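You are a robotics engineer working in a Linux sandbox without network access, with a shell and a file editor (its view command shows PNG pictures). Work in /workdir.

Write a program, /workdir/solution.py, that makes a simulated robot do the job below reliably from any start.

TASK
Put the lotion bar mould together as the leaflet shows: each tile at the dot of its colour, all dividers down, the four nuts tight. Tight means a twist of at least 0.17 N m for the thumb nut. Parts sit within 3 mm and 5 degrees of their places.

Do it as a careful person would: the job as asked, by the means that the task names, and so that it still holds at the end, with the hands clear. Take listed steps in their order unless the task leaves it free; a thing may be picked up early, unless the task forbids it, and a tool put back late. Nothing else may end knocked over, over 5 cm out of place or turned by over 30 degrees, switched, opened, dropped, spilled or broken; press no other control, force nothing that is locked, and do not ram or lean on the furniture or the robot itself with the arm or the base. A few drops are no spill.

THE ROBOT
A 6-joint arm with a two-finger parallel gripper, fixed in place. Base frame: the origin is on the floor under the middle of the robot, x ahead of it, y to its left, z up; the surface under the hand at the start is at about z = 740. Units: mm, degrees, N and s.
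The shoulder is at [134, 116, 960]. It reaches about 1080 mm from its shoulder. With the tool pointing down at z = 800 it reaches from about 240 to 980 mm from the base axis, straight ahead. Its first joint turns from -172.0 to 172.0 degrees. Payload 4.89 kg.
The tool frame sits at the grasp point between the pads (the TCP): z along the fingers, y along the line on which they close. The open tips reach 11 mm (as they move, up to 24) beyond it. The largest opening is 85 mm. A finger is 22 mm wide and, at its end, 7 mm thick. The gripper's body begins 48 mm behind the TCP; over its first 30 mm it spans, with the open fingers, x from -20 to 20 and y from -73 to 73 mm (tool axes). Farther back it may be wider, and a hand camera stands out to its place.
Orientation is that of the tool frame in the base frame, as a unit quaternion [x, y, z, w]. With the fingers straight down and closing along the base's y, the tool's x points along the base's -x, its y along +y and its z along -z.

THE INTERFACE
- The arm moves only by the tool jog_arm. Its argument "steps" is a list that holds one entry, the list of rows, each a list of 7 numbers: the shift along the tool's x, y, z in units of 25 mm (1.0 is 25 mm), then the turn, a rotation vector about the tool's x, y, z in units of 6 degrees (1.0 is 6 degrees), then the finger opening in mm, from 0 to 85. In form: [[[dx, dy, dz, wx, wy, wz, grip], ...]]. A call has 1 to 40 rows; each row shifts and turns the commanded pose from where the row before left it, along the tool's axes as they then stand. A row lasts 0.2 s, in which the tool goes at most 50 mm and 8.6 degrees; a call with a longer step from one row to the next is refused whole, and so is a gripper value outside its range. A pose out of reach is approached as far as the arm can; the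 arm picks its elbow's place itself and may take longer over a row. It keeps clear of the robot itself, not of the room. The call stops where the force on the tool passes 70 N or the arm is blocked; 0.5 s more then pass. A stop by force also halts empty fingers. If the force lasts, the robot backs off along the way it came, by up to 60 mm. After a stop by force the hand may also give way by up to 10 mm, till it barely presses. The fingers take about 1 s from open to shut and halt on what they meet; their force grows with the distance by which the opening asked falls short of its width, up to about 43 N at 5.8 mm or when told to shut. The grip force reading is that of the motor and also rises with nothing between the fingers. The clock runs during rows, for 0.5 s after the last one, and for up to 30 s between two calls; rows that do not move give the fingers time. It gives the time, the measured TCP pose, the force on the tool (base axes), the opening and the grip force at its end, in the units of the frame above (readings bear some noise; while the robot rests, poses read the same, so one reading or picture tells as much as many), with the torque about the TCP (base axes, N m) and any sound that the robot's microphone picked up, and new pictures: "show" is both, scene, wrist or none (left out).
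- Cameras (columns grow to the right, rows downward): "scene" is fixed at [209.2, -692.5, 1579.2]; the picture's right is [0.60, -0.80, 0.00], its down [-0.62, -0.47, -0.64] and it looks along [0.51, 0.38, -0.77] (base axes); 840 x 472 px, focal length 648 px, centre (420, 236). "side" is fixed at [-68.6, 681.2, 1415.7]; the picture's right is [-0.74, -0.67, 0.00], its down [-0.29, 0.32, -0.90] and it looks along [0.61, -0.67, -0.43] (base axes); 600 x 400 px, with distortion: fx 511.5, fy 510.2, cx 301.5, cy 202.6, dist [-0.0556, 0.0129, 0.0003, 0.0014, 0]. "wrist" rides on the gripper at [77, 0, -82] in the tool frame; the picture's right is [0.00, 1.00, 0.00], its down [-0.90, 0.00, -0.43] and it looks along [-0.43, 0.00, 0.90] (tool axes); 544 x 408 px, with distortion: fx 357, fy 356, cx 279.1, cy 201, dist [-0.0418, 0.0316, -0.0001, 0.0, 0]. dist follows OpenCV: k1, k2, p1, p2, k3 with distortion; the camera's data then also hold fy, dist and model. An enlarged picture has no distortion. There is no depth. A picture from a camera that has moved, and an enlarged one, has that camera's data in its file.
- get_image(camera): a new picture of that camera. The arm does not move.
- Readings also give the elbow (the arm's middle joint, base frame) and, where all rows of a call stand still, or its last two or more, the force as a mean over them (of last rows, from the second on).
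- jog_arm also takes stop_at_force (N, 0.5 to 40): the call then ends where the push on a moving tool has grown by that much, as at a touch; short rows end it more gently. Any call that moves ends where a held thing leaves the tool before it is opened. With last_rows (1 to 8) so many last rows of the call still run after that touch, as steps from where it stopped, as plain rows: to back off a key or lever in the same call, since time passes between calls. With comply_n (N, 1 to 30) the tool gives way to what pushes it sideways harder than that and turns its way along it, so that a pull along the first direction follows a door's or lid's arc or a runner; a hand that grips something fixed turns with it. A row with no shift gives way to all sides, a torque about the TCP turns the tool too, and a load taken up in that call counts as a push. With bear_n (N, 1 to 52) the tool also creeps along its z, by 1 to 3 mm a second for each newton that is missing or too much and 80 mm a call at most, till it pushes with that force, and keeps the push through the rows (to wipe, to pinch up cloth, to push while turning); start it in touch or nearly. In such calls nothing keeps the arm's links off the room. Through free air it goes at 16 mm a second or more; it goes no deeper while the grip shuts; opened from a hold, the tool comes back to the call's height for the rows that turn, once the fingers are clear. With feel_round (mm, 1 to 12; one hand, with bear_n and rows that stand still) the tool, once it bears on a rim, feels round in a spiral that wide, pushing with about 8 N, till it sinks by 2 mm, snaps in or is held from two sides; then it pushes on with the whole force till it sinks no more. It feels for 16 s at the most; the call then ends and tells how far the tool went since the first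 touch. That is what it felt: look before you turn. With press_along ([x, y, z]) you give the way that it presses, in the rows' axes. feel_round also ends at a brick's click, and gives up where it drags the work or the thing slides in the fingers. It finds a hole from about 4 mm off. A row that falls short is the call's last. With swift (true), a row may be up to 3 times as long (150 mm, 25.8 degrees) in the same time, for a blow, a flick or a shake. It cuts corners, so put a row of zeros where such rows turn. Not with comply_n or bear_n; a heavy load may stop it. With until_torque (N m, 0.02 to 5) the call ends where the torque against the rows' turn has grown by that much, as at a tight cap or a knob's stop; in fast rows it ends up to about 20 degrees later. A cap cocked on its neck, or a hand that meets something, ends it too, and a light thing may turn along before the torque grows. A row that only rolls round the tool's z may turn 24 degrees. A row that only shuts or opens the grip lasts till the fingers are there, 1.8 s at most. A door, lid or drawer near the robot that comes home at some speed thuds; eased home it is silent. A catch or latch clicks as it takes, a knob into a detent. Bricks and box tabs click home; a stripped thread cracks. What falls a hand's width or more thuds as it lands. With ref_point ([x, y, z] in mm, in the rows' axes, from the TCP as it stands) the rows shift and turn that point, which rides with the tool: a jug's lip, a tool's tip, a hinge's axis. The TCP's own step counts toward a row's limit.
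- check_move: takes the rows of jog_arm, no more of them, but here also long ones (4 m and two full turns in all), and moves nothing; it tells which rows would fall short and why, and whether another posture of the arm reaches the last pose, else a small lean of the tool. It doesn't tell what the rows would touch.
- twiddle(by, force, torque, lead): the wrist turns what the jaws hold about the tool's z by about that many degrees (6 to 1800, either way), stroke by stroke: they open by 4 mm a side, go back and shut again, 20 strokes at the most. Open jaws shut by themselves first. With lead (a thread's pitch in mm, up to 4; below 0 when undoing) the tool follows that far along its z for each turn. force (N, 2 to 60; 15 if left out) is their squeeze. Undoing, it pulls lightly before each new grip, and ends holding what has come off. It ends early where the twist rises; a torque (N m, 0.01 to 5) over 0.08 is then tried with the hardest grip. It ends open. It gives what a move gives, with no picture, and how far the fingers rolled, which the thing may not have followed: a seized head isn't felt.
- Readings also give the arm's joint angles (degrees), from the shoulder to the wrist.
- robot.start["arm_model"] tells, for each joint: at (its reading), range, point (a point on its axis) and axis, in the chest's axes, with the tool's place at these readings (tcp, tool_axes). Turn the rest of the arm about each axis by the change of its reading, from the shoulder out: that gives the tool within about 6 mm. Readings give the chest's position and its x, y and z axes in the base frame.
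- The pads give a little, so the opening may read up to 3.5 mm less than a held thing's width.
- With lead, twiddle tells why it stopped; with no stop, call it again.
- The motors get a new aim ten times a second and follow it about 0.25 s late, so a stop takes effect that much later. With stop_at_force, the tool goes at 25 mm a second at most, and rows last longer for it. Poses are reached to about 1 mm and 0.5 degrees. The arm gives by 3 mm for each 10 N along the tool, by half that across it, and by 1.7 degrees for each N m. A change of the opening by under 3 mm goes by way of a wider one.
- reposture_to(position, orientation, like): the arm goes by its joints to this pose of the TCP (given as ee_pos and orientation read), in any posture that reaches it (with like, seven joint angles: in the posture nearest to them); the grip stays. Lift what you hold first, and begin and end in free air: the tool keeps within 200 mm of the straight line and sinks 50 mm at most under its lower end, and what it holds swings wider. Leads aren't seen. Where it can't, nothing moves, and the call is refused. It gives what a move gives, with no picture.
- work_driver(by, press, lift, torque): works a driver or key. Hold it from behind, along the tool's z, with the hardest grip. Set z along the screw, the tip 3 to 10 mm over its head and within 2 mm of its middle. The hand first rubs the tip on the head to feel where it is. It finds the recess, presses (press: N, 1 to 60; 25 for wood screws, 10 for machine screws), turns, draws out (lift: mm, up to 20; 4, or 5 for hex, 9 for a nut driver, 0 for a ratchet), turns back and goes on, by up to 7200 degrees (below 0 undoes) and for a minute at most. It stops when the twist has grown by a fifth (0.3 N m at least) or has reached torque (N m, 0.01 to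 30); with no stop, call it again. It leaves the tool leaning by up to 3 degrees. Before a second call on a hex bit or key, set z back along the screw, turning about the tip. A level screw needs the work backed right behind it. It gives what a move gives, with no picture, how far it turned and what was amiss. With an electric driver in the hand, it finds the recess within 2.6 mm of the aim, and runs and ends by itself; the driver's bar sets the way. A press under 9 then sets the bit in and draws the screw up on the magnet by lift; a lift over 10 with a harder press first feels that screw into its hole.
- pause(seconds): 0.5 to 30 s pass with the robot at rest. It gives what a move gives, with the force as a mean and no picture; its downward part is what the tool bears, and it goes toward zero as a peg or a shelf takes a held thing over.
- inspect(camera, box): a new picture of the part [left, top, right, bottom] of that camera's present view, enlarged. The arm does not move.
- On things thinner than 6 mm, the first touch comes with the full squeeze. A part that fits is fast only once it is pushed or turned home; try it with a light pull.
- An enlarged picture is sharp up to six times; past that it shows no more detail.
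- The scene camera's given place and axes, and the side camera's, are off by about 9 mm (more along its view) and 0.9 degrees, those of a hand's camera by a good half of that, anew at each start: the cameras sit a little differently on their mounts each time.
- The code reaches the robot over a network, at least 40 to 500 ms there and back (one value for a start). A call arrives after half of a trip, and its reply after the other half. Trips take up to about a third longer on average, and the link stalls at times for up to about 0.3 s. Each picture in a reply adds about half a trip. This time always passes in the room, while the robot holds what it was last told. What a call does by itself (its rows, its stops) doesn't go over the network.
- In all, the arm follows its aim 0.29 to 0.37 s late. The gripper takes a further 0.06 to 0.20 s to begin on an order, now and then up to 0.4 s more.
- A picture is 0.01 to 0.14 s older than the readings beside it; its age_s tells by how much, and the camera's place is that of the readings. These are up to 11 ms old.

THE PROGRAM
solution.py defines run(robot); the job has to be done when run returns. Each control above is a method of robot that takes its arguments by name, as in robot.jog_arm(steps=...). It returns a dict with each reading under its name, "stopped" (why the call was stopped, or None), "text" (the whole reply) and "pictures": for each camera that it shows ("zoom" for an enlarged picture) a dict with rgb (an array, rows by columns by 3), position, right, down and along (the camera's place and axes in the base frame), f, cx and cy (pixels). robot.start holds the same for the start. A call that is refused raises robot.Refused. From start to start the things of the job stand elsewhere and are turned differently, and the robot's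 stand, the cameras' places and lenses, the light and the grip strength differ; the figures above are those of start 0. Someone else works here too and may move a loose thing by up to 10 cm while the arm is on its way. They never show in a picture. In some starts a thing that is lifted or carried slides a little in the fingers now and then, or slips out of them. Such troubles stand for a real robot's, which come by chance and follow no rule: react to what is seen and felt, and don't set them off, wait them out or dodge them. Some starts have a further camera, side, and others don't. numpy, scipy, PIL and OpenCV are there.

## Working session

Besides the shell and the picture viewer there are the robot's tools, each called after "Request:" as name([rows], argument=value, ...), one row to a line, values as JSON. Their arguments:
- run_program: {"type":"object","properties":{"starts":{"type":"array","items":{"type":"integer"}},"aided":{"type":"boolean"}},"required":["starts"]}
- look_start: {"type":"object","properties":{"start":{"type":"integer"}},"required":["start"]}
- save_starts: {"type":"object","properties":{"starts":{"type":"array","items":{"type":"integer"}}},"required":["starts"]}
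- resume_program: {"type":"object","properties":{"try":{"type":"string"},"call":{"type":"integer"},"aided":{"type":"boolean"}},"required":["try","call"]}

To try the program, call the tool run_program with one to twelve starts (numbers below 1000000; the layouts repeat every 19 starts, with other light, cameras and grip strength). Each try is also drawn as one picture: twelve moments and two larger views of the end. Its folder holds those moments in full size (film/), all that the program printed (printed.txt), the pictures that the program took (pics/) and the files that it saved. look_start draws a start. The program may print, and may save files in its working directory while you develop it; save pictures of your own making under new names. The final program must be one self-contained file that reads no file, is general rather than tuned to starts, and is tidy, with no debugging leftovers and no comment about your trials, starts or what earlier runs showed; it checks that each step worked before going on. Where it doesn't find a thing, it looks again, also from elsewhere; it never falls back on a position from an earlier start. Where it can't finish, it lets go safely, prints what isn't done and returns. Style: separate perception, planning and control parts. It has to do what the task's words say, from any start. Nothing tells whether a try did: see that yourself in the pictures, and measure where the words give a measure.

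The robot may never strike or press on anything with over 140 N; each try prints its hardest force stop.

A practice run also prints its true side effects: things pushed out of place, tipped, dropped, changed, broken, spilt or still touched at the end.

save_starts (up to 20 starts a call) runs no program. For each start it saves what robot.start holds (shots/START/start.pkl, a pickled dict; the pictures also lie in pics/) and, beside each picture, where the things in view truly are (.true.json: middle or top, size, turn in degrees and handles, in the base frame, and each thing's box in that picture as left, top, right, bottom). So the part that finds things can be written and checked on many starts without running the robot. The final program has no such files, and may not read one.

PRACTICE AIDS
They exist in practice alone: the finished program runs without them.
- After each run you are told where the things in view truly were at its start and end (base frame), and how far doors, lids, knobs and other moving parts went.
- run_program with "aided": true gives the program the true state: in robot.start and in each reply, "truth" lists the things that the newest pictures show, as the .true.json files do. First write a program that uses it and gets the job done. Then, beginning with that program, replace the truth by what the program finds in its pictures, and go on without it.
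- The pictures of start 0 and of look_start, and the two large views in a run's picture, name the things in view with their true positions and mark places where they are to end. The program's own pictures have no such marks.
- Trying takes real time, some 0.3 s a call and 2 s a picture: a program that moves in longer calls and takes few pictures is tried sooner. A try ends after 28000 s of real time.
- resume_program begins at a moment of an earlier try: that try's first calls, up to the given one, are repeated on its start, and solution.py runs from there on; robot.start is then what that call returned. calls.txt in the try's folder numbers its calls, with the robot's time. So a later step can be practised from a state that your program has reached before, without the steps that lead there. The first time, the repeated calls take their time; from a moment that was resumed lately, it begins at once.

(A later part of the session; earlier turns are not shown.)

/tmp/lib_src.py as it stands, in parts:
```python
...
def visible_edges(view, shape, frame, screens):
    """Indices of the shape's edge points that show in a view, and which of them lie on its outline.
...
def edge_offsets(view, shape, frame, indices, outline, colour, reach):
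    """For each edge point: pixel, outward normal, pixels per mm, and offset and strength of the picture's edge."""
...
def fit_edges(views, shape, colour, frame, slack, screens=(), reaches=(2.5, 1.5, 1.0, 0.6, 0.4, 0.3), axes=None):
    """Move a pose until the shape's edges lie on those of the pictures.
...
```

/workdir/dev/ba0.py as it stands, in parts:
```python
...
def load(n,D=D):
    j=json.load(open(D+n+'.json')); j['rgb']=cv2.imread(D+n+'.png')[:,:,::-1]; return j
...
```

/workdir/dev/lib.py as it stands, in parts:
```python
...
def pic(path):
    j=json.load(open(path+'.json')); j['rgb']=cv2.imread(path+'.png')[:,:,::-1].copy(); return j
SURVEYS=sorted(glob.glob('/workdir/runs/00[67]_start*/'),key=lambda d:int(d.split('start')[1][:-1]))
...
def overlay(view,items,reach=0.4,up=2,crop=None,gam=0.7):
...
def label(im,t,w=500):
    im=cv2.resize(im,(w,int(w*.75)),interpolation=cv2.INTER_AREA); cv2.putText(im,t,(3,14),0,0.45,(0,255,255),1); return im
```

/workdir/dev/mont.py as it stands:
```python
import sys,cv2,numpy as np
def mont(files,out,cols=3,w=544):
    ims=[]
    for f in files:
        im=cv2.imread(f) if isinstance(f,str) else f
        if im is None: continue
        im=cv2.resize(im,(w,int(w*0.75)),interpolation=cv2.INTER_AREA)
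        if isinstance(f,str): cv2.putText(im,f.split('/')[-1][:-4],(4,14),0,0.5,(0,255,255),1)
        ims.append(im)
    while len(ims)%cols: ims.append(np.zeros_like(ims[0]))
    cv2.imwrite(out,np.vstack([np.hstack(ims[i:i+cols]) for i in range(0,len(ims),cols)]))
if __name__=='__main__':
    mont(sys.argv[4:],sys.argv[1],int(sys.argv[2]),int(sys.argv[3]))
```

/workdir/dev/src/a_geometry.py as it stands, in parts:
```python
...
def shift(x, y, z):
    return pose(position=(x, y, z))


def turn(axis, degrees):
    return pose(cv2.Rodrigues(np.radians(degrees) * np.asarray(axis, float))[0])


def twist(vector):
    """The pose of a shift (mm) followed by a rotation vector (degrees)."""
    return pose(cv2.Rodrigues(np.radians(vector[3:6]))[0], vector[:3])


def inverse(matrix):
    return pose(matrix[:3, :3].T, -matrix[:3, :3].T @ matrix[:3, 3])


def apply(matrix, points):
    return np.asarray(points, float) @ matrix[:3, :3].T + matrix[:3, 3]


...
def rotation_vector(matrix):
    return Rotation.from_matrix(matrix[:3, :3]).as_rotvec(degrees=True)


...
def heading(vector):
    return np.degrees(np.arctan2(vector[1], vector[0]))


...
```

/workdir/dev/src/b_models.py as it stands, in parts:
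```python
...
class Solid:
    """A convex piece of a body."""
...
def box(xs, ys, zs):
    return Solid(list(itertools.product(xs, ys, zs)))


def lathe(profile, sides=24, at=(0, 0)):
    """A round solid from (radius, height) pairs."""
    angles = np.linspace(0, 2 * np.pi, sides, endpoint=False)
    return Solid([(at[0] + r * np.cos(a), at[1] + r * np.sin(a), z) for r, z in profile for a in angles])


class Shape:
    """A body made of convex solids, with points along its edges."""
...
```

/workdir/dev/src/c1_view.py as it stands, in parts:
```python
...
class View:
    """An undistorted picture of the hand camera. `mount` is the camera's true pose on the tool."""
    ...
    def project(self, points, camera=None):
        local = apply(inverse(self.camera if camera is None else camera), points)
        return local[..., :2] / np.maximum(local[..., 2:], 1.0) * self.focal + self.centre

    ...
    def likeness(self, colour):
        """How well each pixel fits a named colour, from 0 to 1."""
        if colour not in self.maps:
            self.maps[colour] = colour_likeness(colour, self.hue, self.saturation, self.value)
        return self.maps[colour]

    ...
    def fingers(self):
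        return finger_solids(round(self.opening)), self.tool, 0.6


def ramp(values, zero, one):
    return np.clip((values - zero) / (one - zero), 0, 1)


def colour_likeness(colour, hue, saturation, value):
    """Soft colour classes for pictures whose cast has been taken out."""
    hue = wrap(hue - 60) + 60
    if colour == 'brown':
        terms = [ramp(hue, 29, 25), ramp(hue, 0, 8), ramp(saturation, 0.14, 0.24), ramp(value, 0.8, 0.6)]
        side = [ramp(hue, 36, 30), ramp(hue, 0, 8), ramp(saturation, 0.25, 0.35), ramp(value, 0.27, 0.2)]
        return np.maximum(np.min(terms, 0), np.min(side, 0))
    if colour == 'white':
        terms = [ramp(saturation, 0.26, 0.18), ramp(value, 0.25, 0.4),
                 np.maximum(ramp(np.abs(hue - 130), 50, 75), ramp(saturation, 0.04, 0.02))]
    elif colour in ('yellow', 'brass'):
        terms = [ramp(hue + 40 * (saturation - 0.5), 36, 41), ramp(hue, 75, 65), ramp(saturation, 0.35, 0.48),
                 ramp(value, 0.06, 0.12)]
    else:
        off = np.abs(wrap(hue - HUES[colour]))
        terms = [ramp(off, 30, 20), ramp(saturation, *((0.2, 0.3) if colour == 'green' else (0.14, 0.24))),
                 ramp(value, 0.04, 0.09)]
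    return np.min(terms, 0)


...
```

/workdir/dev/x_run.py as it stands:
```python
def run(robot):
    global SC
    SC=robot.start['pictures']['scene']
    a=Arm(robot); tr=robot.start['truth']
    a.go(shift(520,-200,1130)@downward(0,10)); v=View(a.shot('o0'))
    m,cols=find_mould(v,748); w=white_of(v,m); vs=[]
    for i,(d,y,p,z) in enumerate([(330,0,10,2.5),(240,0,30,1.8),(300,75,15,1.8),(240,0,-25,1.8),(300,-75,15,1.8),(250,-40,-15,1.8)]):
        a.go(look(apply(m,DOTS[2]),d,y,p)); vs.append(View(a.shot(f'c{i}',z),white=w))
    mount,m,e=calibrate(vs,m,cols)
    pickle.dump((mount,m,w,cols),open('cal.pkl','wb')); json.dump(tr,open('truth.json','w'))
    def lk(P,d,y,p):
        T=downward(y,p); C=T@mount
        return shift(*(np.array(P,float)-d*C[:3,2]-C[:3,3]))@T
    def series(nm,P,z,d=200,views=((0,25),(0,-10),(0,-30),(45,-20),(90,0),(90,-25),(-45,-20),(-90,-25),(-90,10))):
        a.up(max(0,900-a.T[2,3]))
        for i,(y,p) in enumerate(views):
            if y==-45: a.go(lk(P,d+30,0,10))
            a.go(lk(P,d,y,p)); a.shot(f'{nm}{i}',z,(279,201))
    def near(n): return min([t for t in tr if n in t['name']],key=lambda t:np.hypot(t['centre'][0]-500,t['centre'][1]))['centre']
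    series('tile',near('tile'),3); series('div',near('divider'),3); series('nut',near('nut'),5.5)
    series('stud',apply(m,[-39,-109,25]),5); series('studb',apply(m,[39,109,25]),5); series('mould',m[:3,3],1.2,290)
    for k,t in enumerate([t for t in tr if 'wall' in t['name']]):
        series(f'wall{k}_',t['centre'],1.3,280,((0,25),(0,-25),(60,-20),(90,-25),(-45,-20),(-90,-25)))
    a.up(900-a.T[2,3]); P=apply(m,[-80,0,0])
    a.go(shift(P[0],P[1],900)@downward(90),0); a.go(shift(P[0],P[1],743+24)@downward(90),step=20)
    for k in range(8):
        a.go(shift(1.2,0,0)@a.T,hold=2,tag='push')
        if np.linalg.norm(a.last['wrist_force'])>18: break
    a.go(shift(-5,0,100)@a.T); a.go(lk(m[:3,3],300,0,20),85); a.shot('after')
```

View /tmp/m1.png

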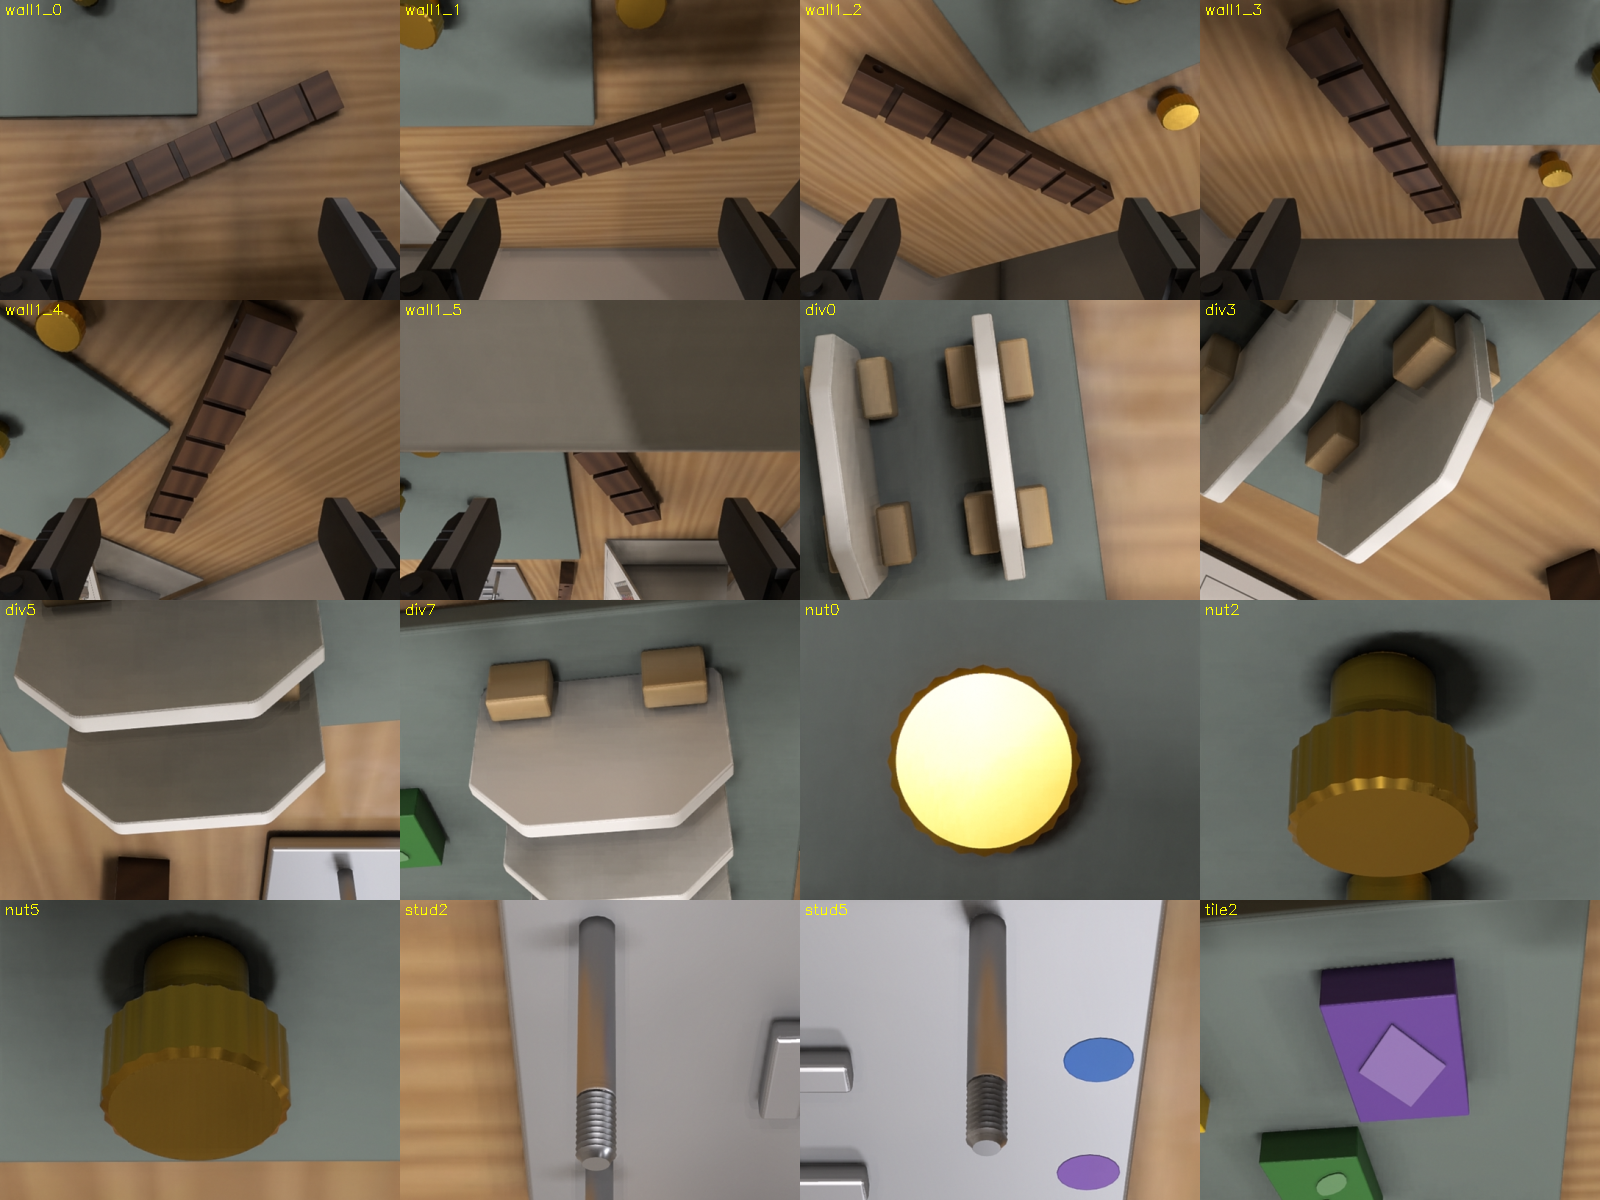

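```bash
cd /workdir/dev && cat > t_dims.py <<'E'
from lib import *
D='/workdir/runs/013_start24/'
mount,m,w,cols=pickle.load(open(D+'cal.pkl','rb')); print('mould',m[:3,3],heading(m[:3,0]))
tr=json.load(open(D+'truth.json'))
def Vs(nm): return [View(pic(p[:-4]),mount,w) for p in sorted(glob.glob(D+nm+'?.png'))]
def tile(a,b,c): return Shape([box((-a/2,a/2),(-b/2,b/2),(-c/2,c/2))])
def wall(L,W,H,gw,gd,p):
    ends=np.concatenate([[-L/2],np.add.outer(p*(np.arange(6)-2.5),[-gw/2,gw/2]).ravel(),[L/2]]).reshape(-1,2)
    return Shape([box((-L/2,L/2),(-W/2,W/2-gd),(-H/2,H/2))]+[box(xs,(W/2-gd,W/2),(-H/2,H/2)) for xs in ends],4.7)
def div(W,T,H,sh,tw): return Shape([Solid([(s*x,y,z) for x,z in [(W/2,-23.5),(W/2,-23.5+sh),(tw/2,-23.5+H)] for s in(-1,1) for y in(-T/2,T/2)])],2.43)
def nut(r0,r1,r2,h0,h1,h2): return Shape([lathe([(r0,-13),(r0,h0-13)]),lathe([(r1,h0-13),(r1,h1-13),(r2,h2-13)])])
def base(sx,sy,r,h1,h2,r2,px,py,dx,dp,dr):
    return Shape([box((-px/2,px/2),(-py/2,py/2),(-8,0))]+[lathe([(r,0),(r,h1),(r2,h2)],12,(a*sx,b*sy)) for a in(-1,1) for b in(-1,1)]+[lathe([(dr,-1),(dr,0.05)],24,(dx,dp*k)) for k in range(-2,3)])
items=[['tile',tile,[31,54,10.],'purple',shift(517,-452,754)@turn(Z,-83),Vs('tile')],
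 ['wall0',wall,[240,20,33,6.4,4.8,37],'brown',shift(713,-185,756.5)@turn(Z,83),Vs('wall0_')],
 ['div',div,[65,5,47,34,35.],'white',shift(678,-411,772.5)@turn(Z,7),Vs('div')],
 ['nut',nut,[7.5,12.4,11.5,13,24.7,25.5],'brass',shift(521,151,762),Vs('nut')],
 ['base',base,[39,109.2,3,42,44,2,136,250,-59,37,6.5],'white',m,Vs('stud')+Vs('studb')+Vs('mould')+Vs('c')]]
for it in items:
    it[2]=np.array(it[2],float); it[4],q=fit_edges(it[5],it[1](*it[2]),it[3],it[4],[3,3,1,1,1,3]); print(it[0],q)
def lin(it,reach):
    nm,B,p,col,T,vs=it; S=B(*p); dS=[(B(*(p+1e-3*e)).points) for e in np.eye(len(p))]
    dS=[(d-S.points)/1e-3 if d.shape==S.points.shape and np.abs(d-S.points).max()<0.05 else None for d in dS]
    if any(d is None for d in dS):
        from scipy.spatial import cKDTree
        dS=[]
        for e in np.eye(len(p)):
            P=B(*(p+1e-3*e)).points; d=(P[cKDTree(P).query(S.points)[1]]-S.points)/1e-3; d[np.abs(d).max(1)>10]=0; dS.append(d)
    out=[]
    for v in vs:
        idx,o=visible_edges(v,S,T,[v.fingers()])
        if len(idx)<3: continue
        px,n,sc,off,st=edge_offsets(v,S,T,idx,o,col,reach)
        f=lambda q:np.sum((q-px)*n,1)/0.01/sc
        P=S.points[idx]
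        Jm=[f(v.project(apply(T,P),v.camera@twist(s))) for s in 0.01*np.eye(6)]+[f((px-v.centre)*(1+0.0001)+v.centre)]
        Jp=[f(v.project(apply(T@twist(s),P))) for s in 0.01*np.eye(6)]
        Jd=[f(v.project(apply(T,P+0.01*d[idx]))) for d in dS]
        out.append((np.array(Jm).T,np.array(Jp+Jd).T,off/sc,st))
    return [np.concatenate(c) for c in zip(*out)]
freeM=int(sys.argv[1]); M=mount.copy(); fs=1
for itn,reach in enumerate((1,0.7,0.5,0.4,0.3,0.3)):
    L=[lin(it,reach) for it in items]; n=7+sum(l[1].shape[1] for l in L); Js=[];k=7
    for l in L:
        J=np.zeros((len(l[2]),n)); J[:,:7]=l[0]; J[:,k:k+l[1].shape[1]]=l[1]; k+=l[1].shape[1]; Js.append(J)
    J=np.vstack(Js); r=np.concatenate([l[2] for l in L]); st=np.concatenate([l[3] for l in L]); x=np.zeros(n)
    reg=np.ones(n)*1.0; reg[:7]=1e-2 if freeM else 1e9; reg[6]=1e-2 if freeM==2 else 1e9
    for _ in range(5):
        W=st/(1+((r-J@x)/(reach*0.7))**2)**2; x=np.linalg.solve(J.T@(J*W[:,None])+np.diag(reg),J.T@(W*r))
    M=M@twist(x[:6]); k=7; fs*=1+x[6]/100
    for it in items:
        it[4]=it[4]@twist(x[k:k+6]); it[2]=it[2]+x[k+6:k+6+len(it[2])]; k+=6+len(it[2])
        for v in it[5]: v.camera=v.tool@M; v.eye=v.camera[:3,3]; v.focal*=1+x[6]/100
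d=inverse(mount)@M; print('mount change',d[:3,3],rotation_vector(d),'f',fs)
for it,l in zip(items,L): print(it[0],it[2],'pos',it[4][:3,3],'up',it[4][:3,2]*57.3,'yaw %.2f'%heading(it[4][:3,0]),'med %.3f'%np.median(np.abs(l[2])))
ims=[]
for it,ks in zip(items,([2,5],[0,1],[0,3,5,7],[0,2,5,3],[2,9+5,18,20])):
    ims+=[label(overlay(it[5][k],[(it[1](*it[2]),it[3],it[4])],0.3),it[0],400) for k in ks]
mont(ims,'/tmp/m1.png',4,400)
E
python t_dims.py 0; python t_dims.py 2; python t_dims.py 1
```

```text
mould [ 581.99 -197.53  748.05] 0.14367751690149488
tile 0.6960083947805384
wall0 0.858792316380694
div 0.5499756168495301
nut 0.6026624491184144
base 0.6192315862058767
mount change [ 0. -0. -0.] [0. 0. 0.] f 0.9999999987254186
tile [30.57 53.79 10.47] pos [ 516.41 -451.83  754.28] up [-0.01  0.24 57.3 ] yaw -82.43 med 0.096
wall0 [239.61  19.92  32.3    6.15   4.87  36.98] pos [ 711.94 -185.06  756.41] up [ 0.1   0.03 57.3 ] yaw 83.04 med 0.122
div [64.66  4.65 46.45 32.58 35.67] pos [ 677.32 -410.66  772.68] up [-0.3   0.22 57.3 ] yaw 7.68 med 0.145
nut [ 7.44 12.51 11.61 13.58 24.12 25.14] pos [520.45 150.81 762.12] up [-0.08  0.03 57.3 ] yaw 0.31 med 0.135
base [ 39.01 108.93   2.94  42.43  44.1    2.17 133.73 248.21 -59.05  37.01   6.44] pos [ 582.14 -197.54  747.82] up [ 0.13  0.03 57.3 ] yaw 0.16 med 0.188
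mould [ 581.99 -197.53  748.05] 0.14367751690149488
tile 0.6960083947805384
wall0 0.858792316380694
div 0.5499756168495301
nut 0.6026624491184144
base 0.6192315862058767
mount change [0.67 0.58 0.76] [ 0.13 -0.13  0.07] f 0.9950593006682835
tile [30.53 53.93 10.44] pos [ 516.44 -451.66  754.48] up [ 0.08  0.06 57.3 ] yaw -82.59 med 0.078
wall0 [239.85  19.99  32.44   6.14   4.86  37.04] pos [ 711.94 -185.05  756.48] up [ 0.2   0.05 57.3 ] yaw 82.91 med 0.124
div [64.62  4.85 46.25 32.38 35.97] pos [ 677.55 -410.52  772.98] up [-0.25  0.1  57.3 ] yaw 7.46 med 0.122
nut [ 7.5  12.49 11.59 13.56 24.11 25.15] pos [520.53 151.01 762.42] up [-0.08  0.   57.3 ] yaw 0.39 med 0.095
base [ 39.04 109.08   2.95  42.87  44.     2.04 133.91 248.62 -59.1   37.05   6.45] pos [ 582.13 -197.52  747.8 ] up [ 0.15  0.08 57.3 ] yaw 0.05 med 0.170
mould [ 581.99 -197.53  748.05] 0.14367751690149488
tile 0.6960083947805384
wall0 0.858792316380694
div 0.5499756168495301
nut 0.6026624491184144
base 0.6192315862058767
mount change [ 0.65  0.42 -0.49] [ 0.08 -0.13  0.07] f 0.9999999995318748
tile [30.59 54.01 10.45] pos [ 516.44 -451.66  754.46] up [ 0.05  0.05 57.3 ] yaw -82.59 med 0.079
wall0 [239.92  20.    32.4    6.16   4.85  37.04] pos [ 711.97 -185.05  756.47] up [ 0.19  0.06 57.3 ] yaw 82.90 med 0.125
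div [64.71  4.85 46.32 32.4  36.11] pos [ 677.55 -410.52  772.94] up [-0.29  0.14 57.3 ] yaw 7.48 med 0.120
nut [ 7.5  12.52 11.61 13.57 24.13 25.18] pos [520.53 151.   762.38] up [-0.1   0.01 57.3 ] yaw 0.39 med 0.095
base [ 39.05 109.08   2.95  42.82  44.     2.03 133.85 248.58 -59.09  37.04   6.45] pos [ 582.14 -197.54  747.83] up [ 0.14  0.07 57.3 ] yaw 0.06 med 0.172
```

View /tmp/m1.png

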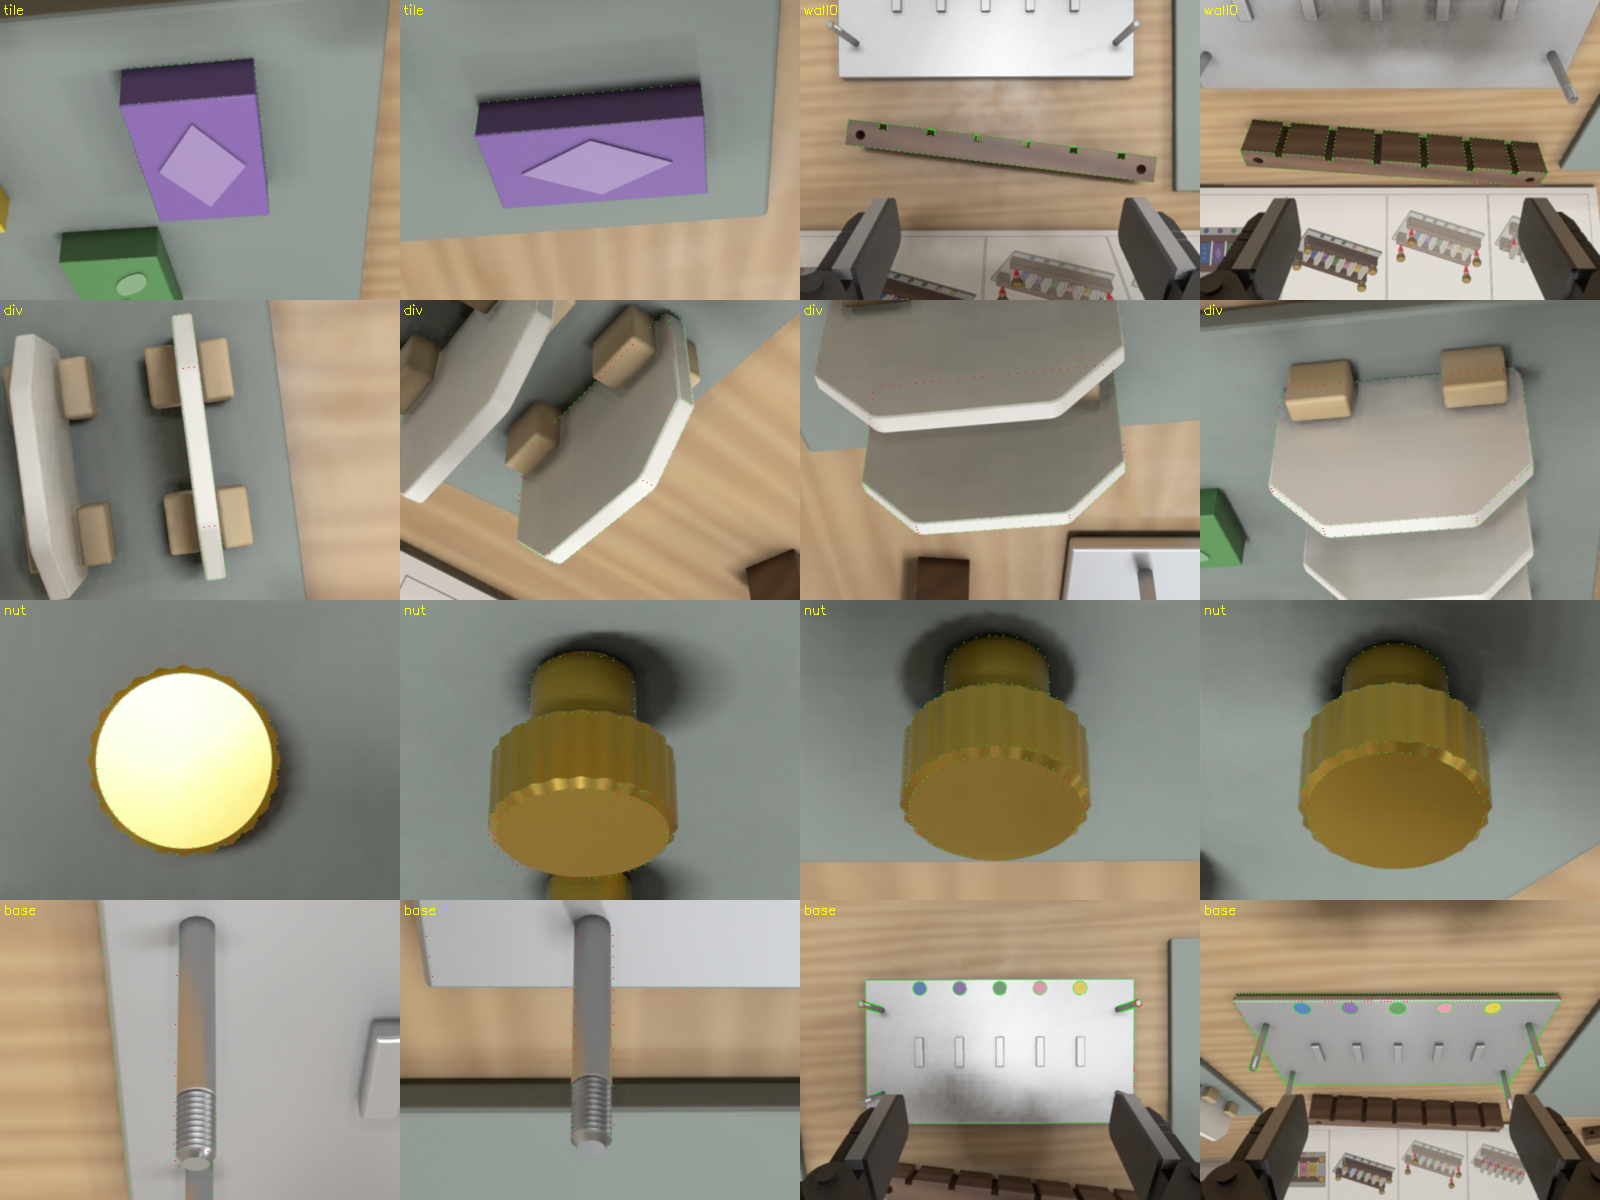

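```bash
cd /workdir/dev && cat > t_like.py <<'E'
from lib import *
cal=pickle.load(open('cal.pkl','rb'))
ims=[]
PAL={'brown':(0,0,160),'white':(255,255,255),'yellow':(0,255,255),'green':(0,255,0),'blue':(255,0,0),'purple':(200,0,160),'pink':(160,120,255),'wood':(30,70,100),'mat':(60,70,40)}
for k in sys.argv[1:]:
    D=SURVEYS[int(k.split(':')[0])]; mount,m,w,cols=cal[D]
    v=View(pic(D+'v'+k.split(':')[1]),mount,w)
    a=(255*np.clip(v.rgb[:,:,::-1],0,1)).astype(np.uint8); b=np.zeros_like(a)
    for c in ['wood','mat']+list(PAL)[:-2]:
        try: l=v.likeness(c)[...,None]
        except KeyError: continue
        b=(b*(1-l)+l*np.array(PAL[c])).astype(np.uint8)
    ims+=[label(a,k,320),label(b,'',320)]
mont(ims,'/tmp/m1.png',6,300)
E
python - <<'E'
s=open('/workdir/dev/src/c1_view.py').read()
s=s.replace("""    elif colour in ('yellow', 'brass'):""","""    elif colour == 'wood':
        terms = [ramp(hue, 20, 25), ramp(hue, 44, 39), ramp(saturation, 0.24, 0.3), ramp(value, 0.12, 0.18)]
    elif colour == 'mat':
        terms = [ramp(np.abs(hue - 130), 70, 50), ramp(saturation, 0.02, 0.04), ramp(saturation, 0.26, 0.2)]
    elif colour == 'yellow':""")
open('/workdir/dev/src/c1_view.py','w').write(s)
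E
python t_like.py 0:1 1:1 2:0 3:3 4:1 5:5 6:4 7:5 8:3 9:1 10:4 11:0 12:5 13:4 14:5 15:1 16:4 17:3 18:1 14:4 13:2
```

```text
(no output)
```

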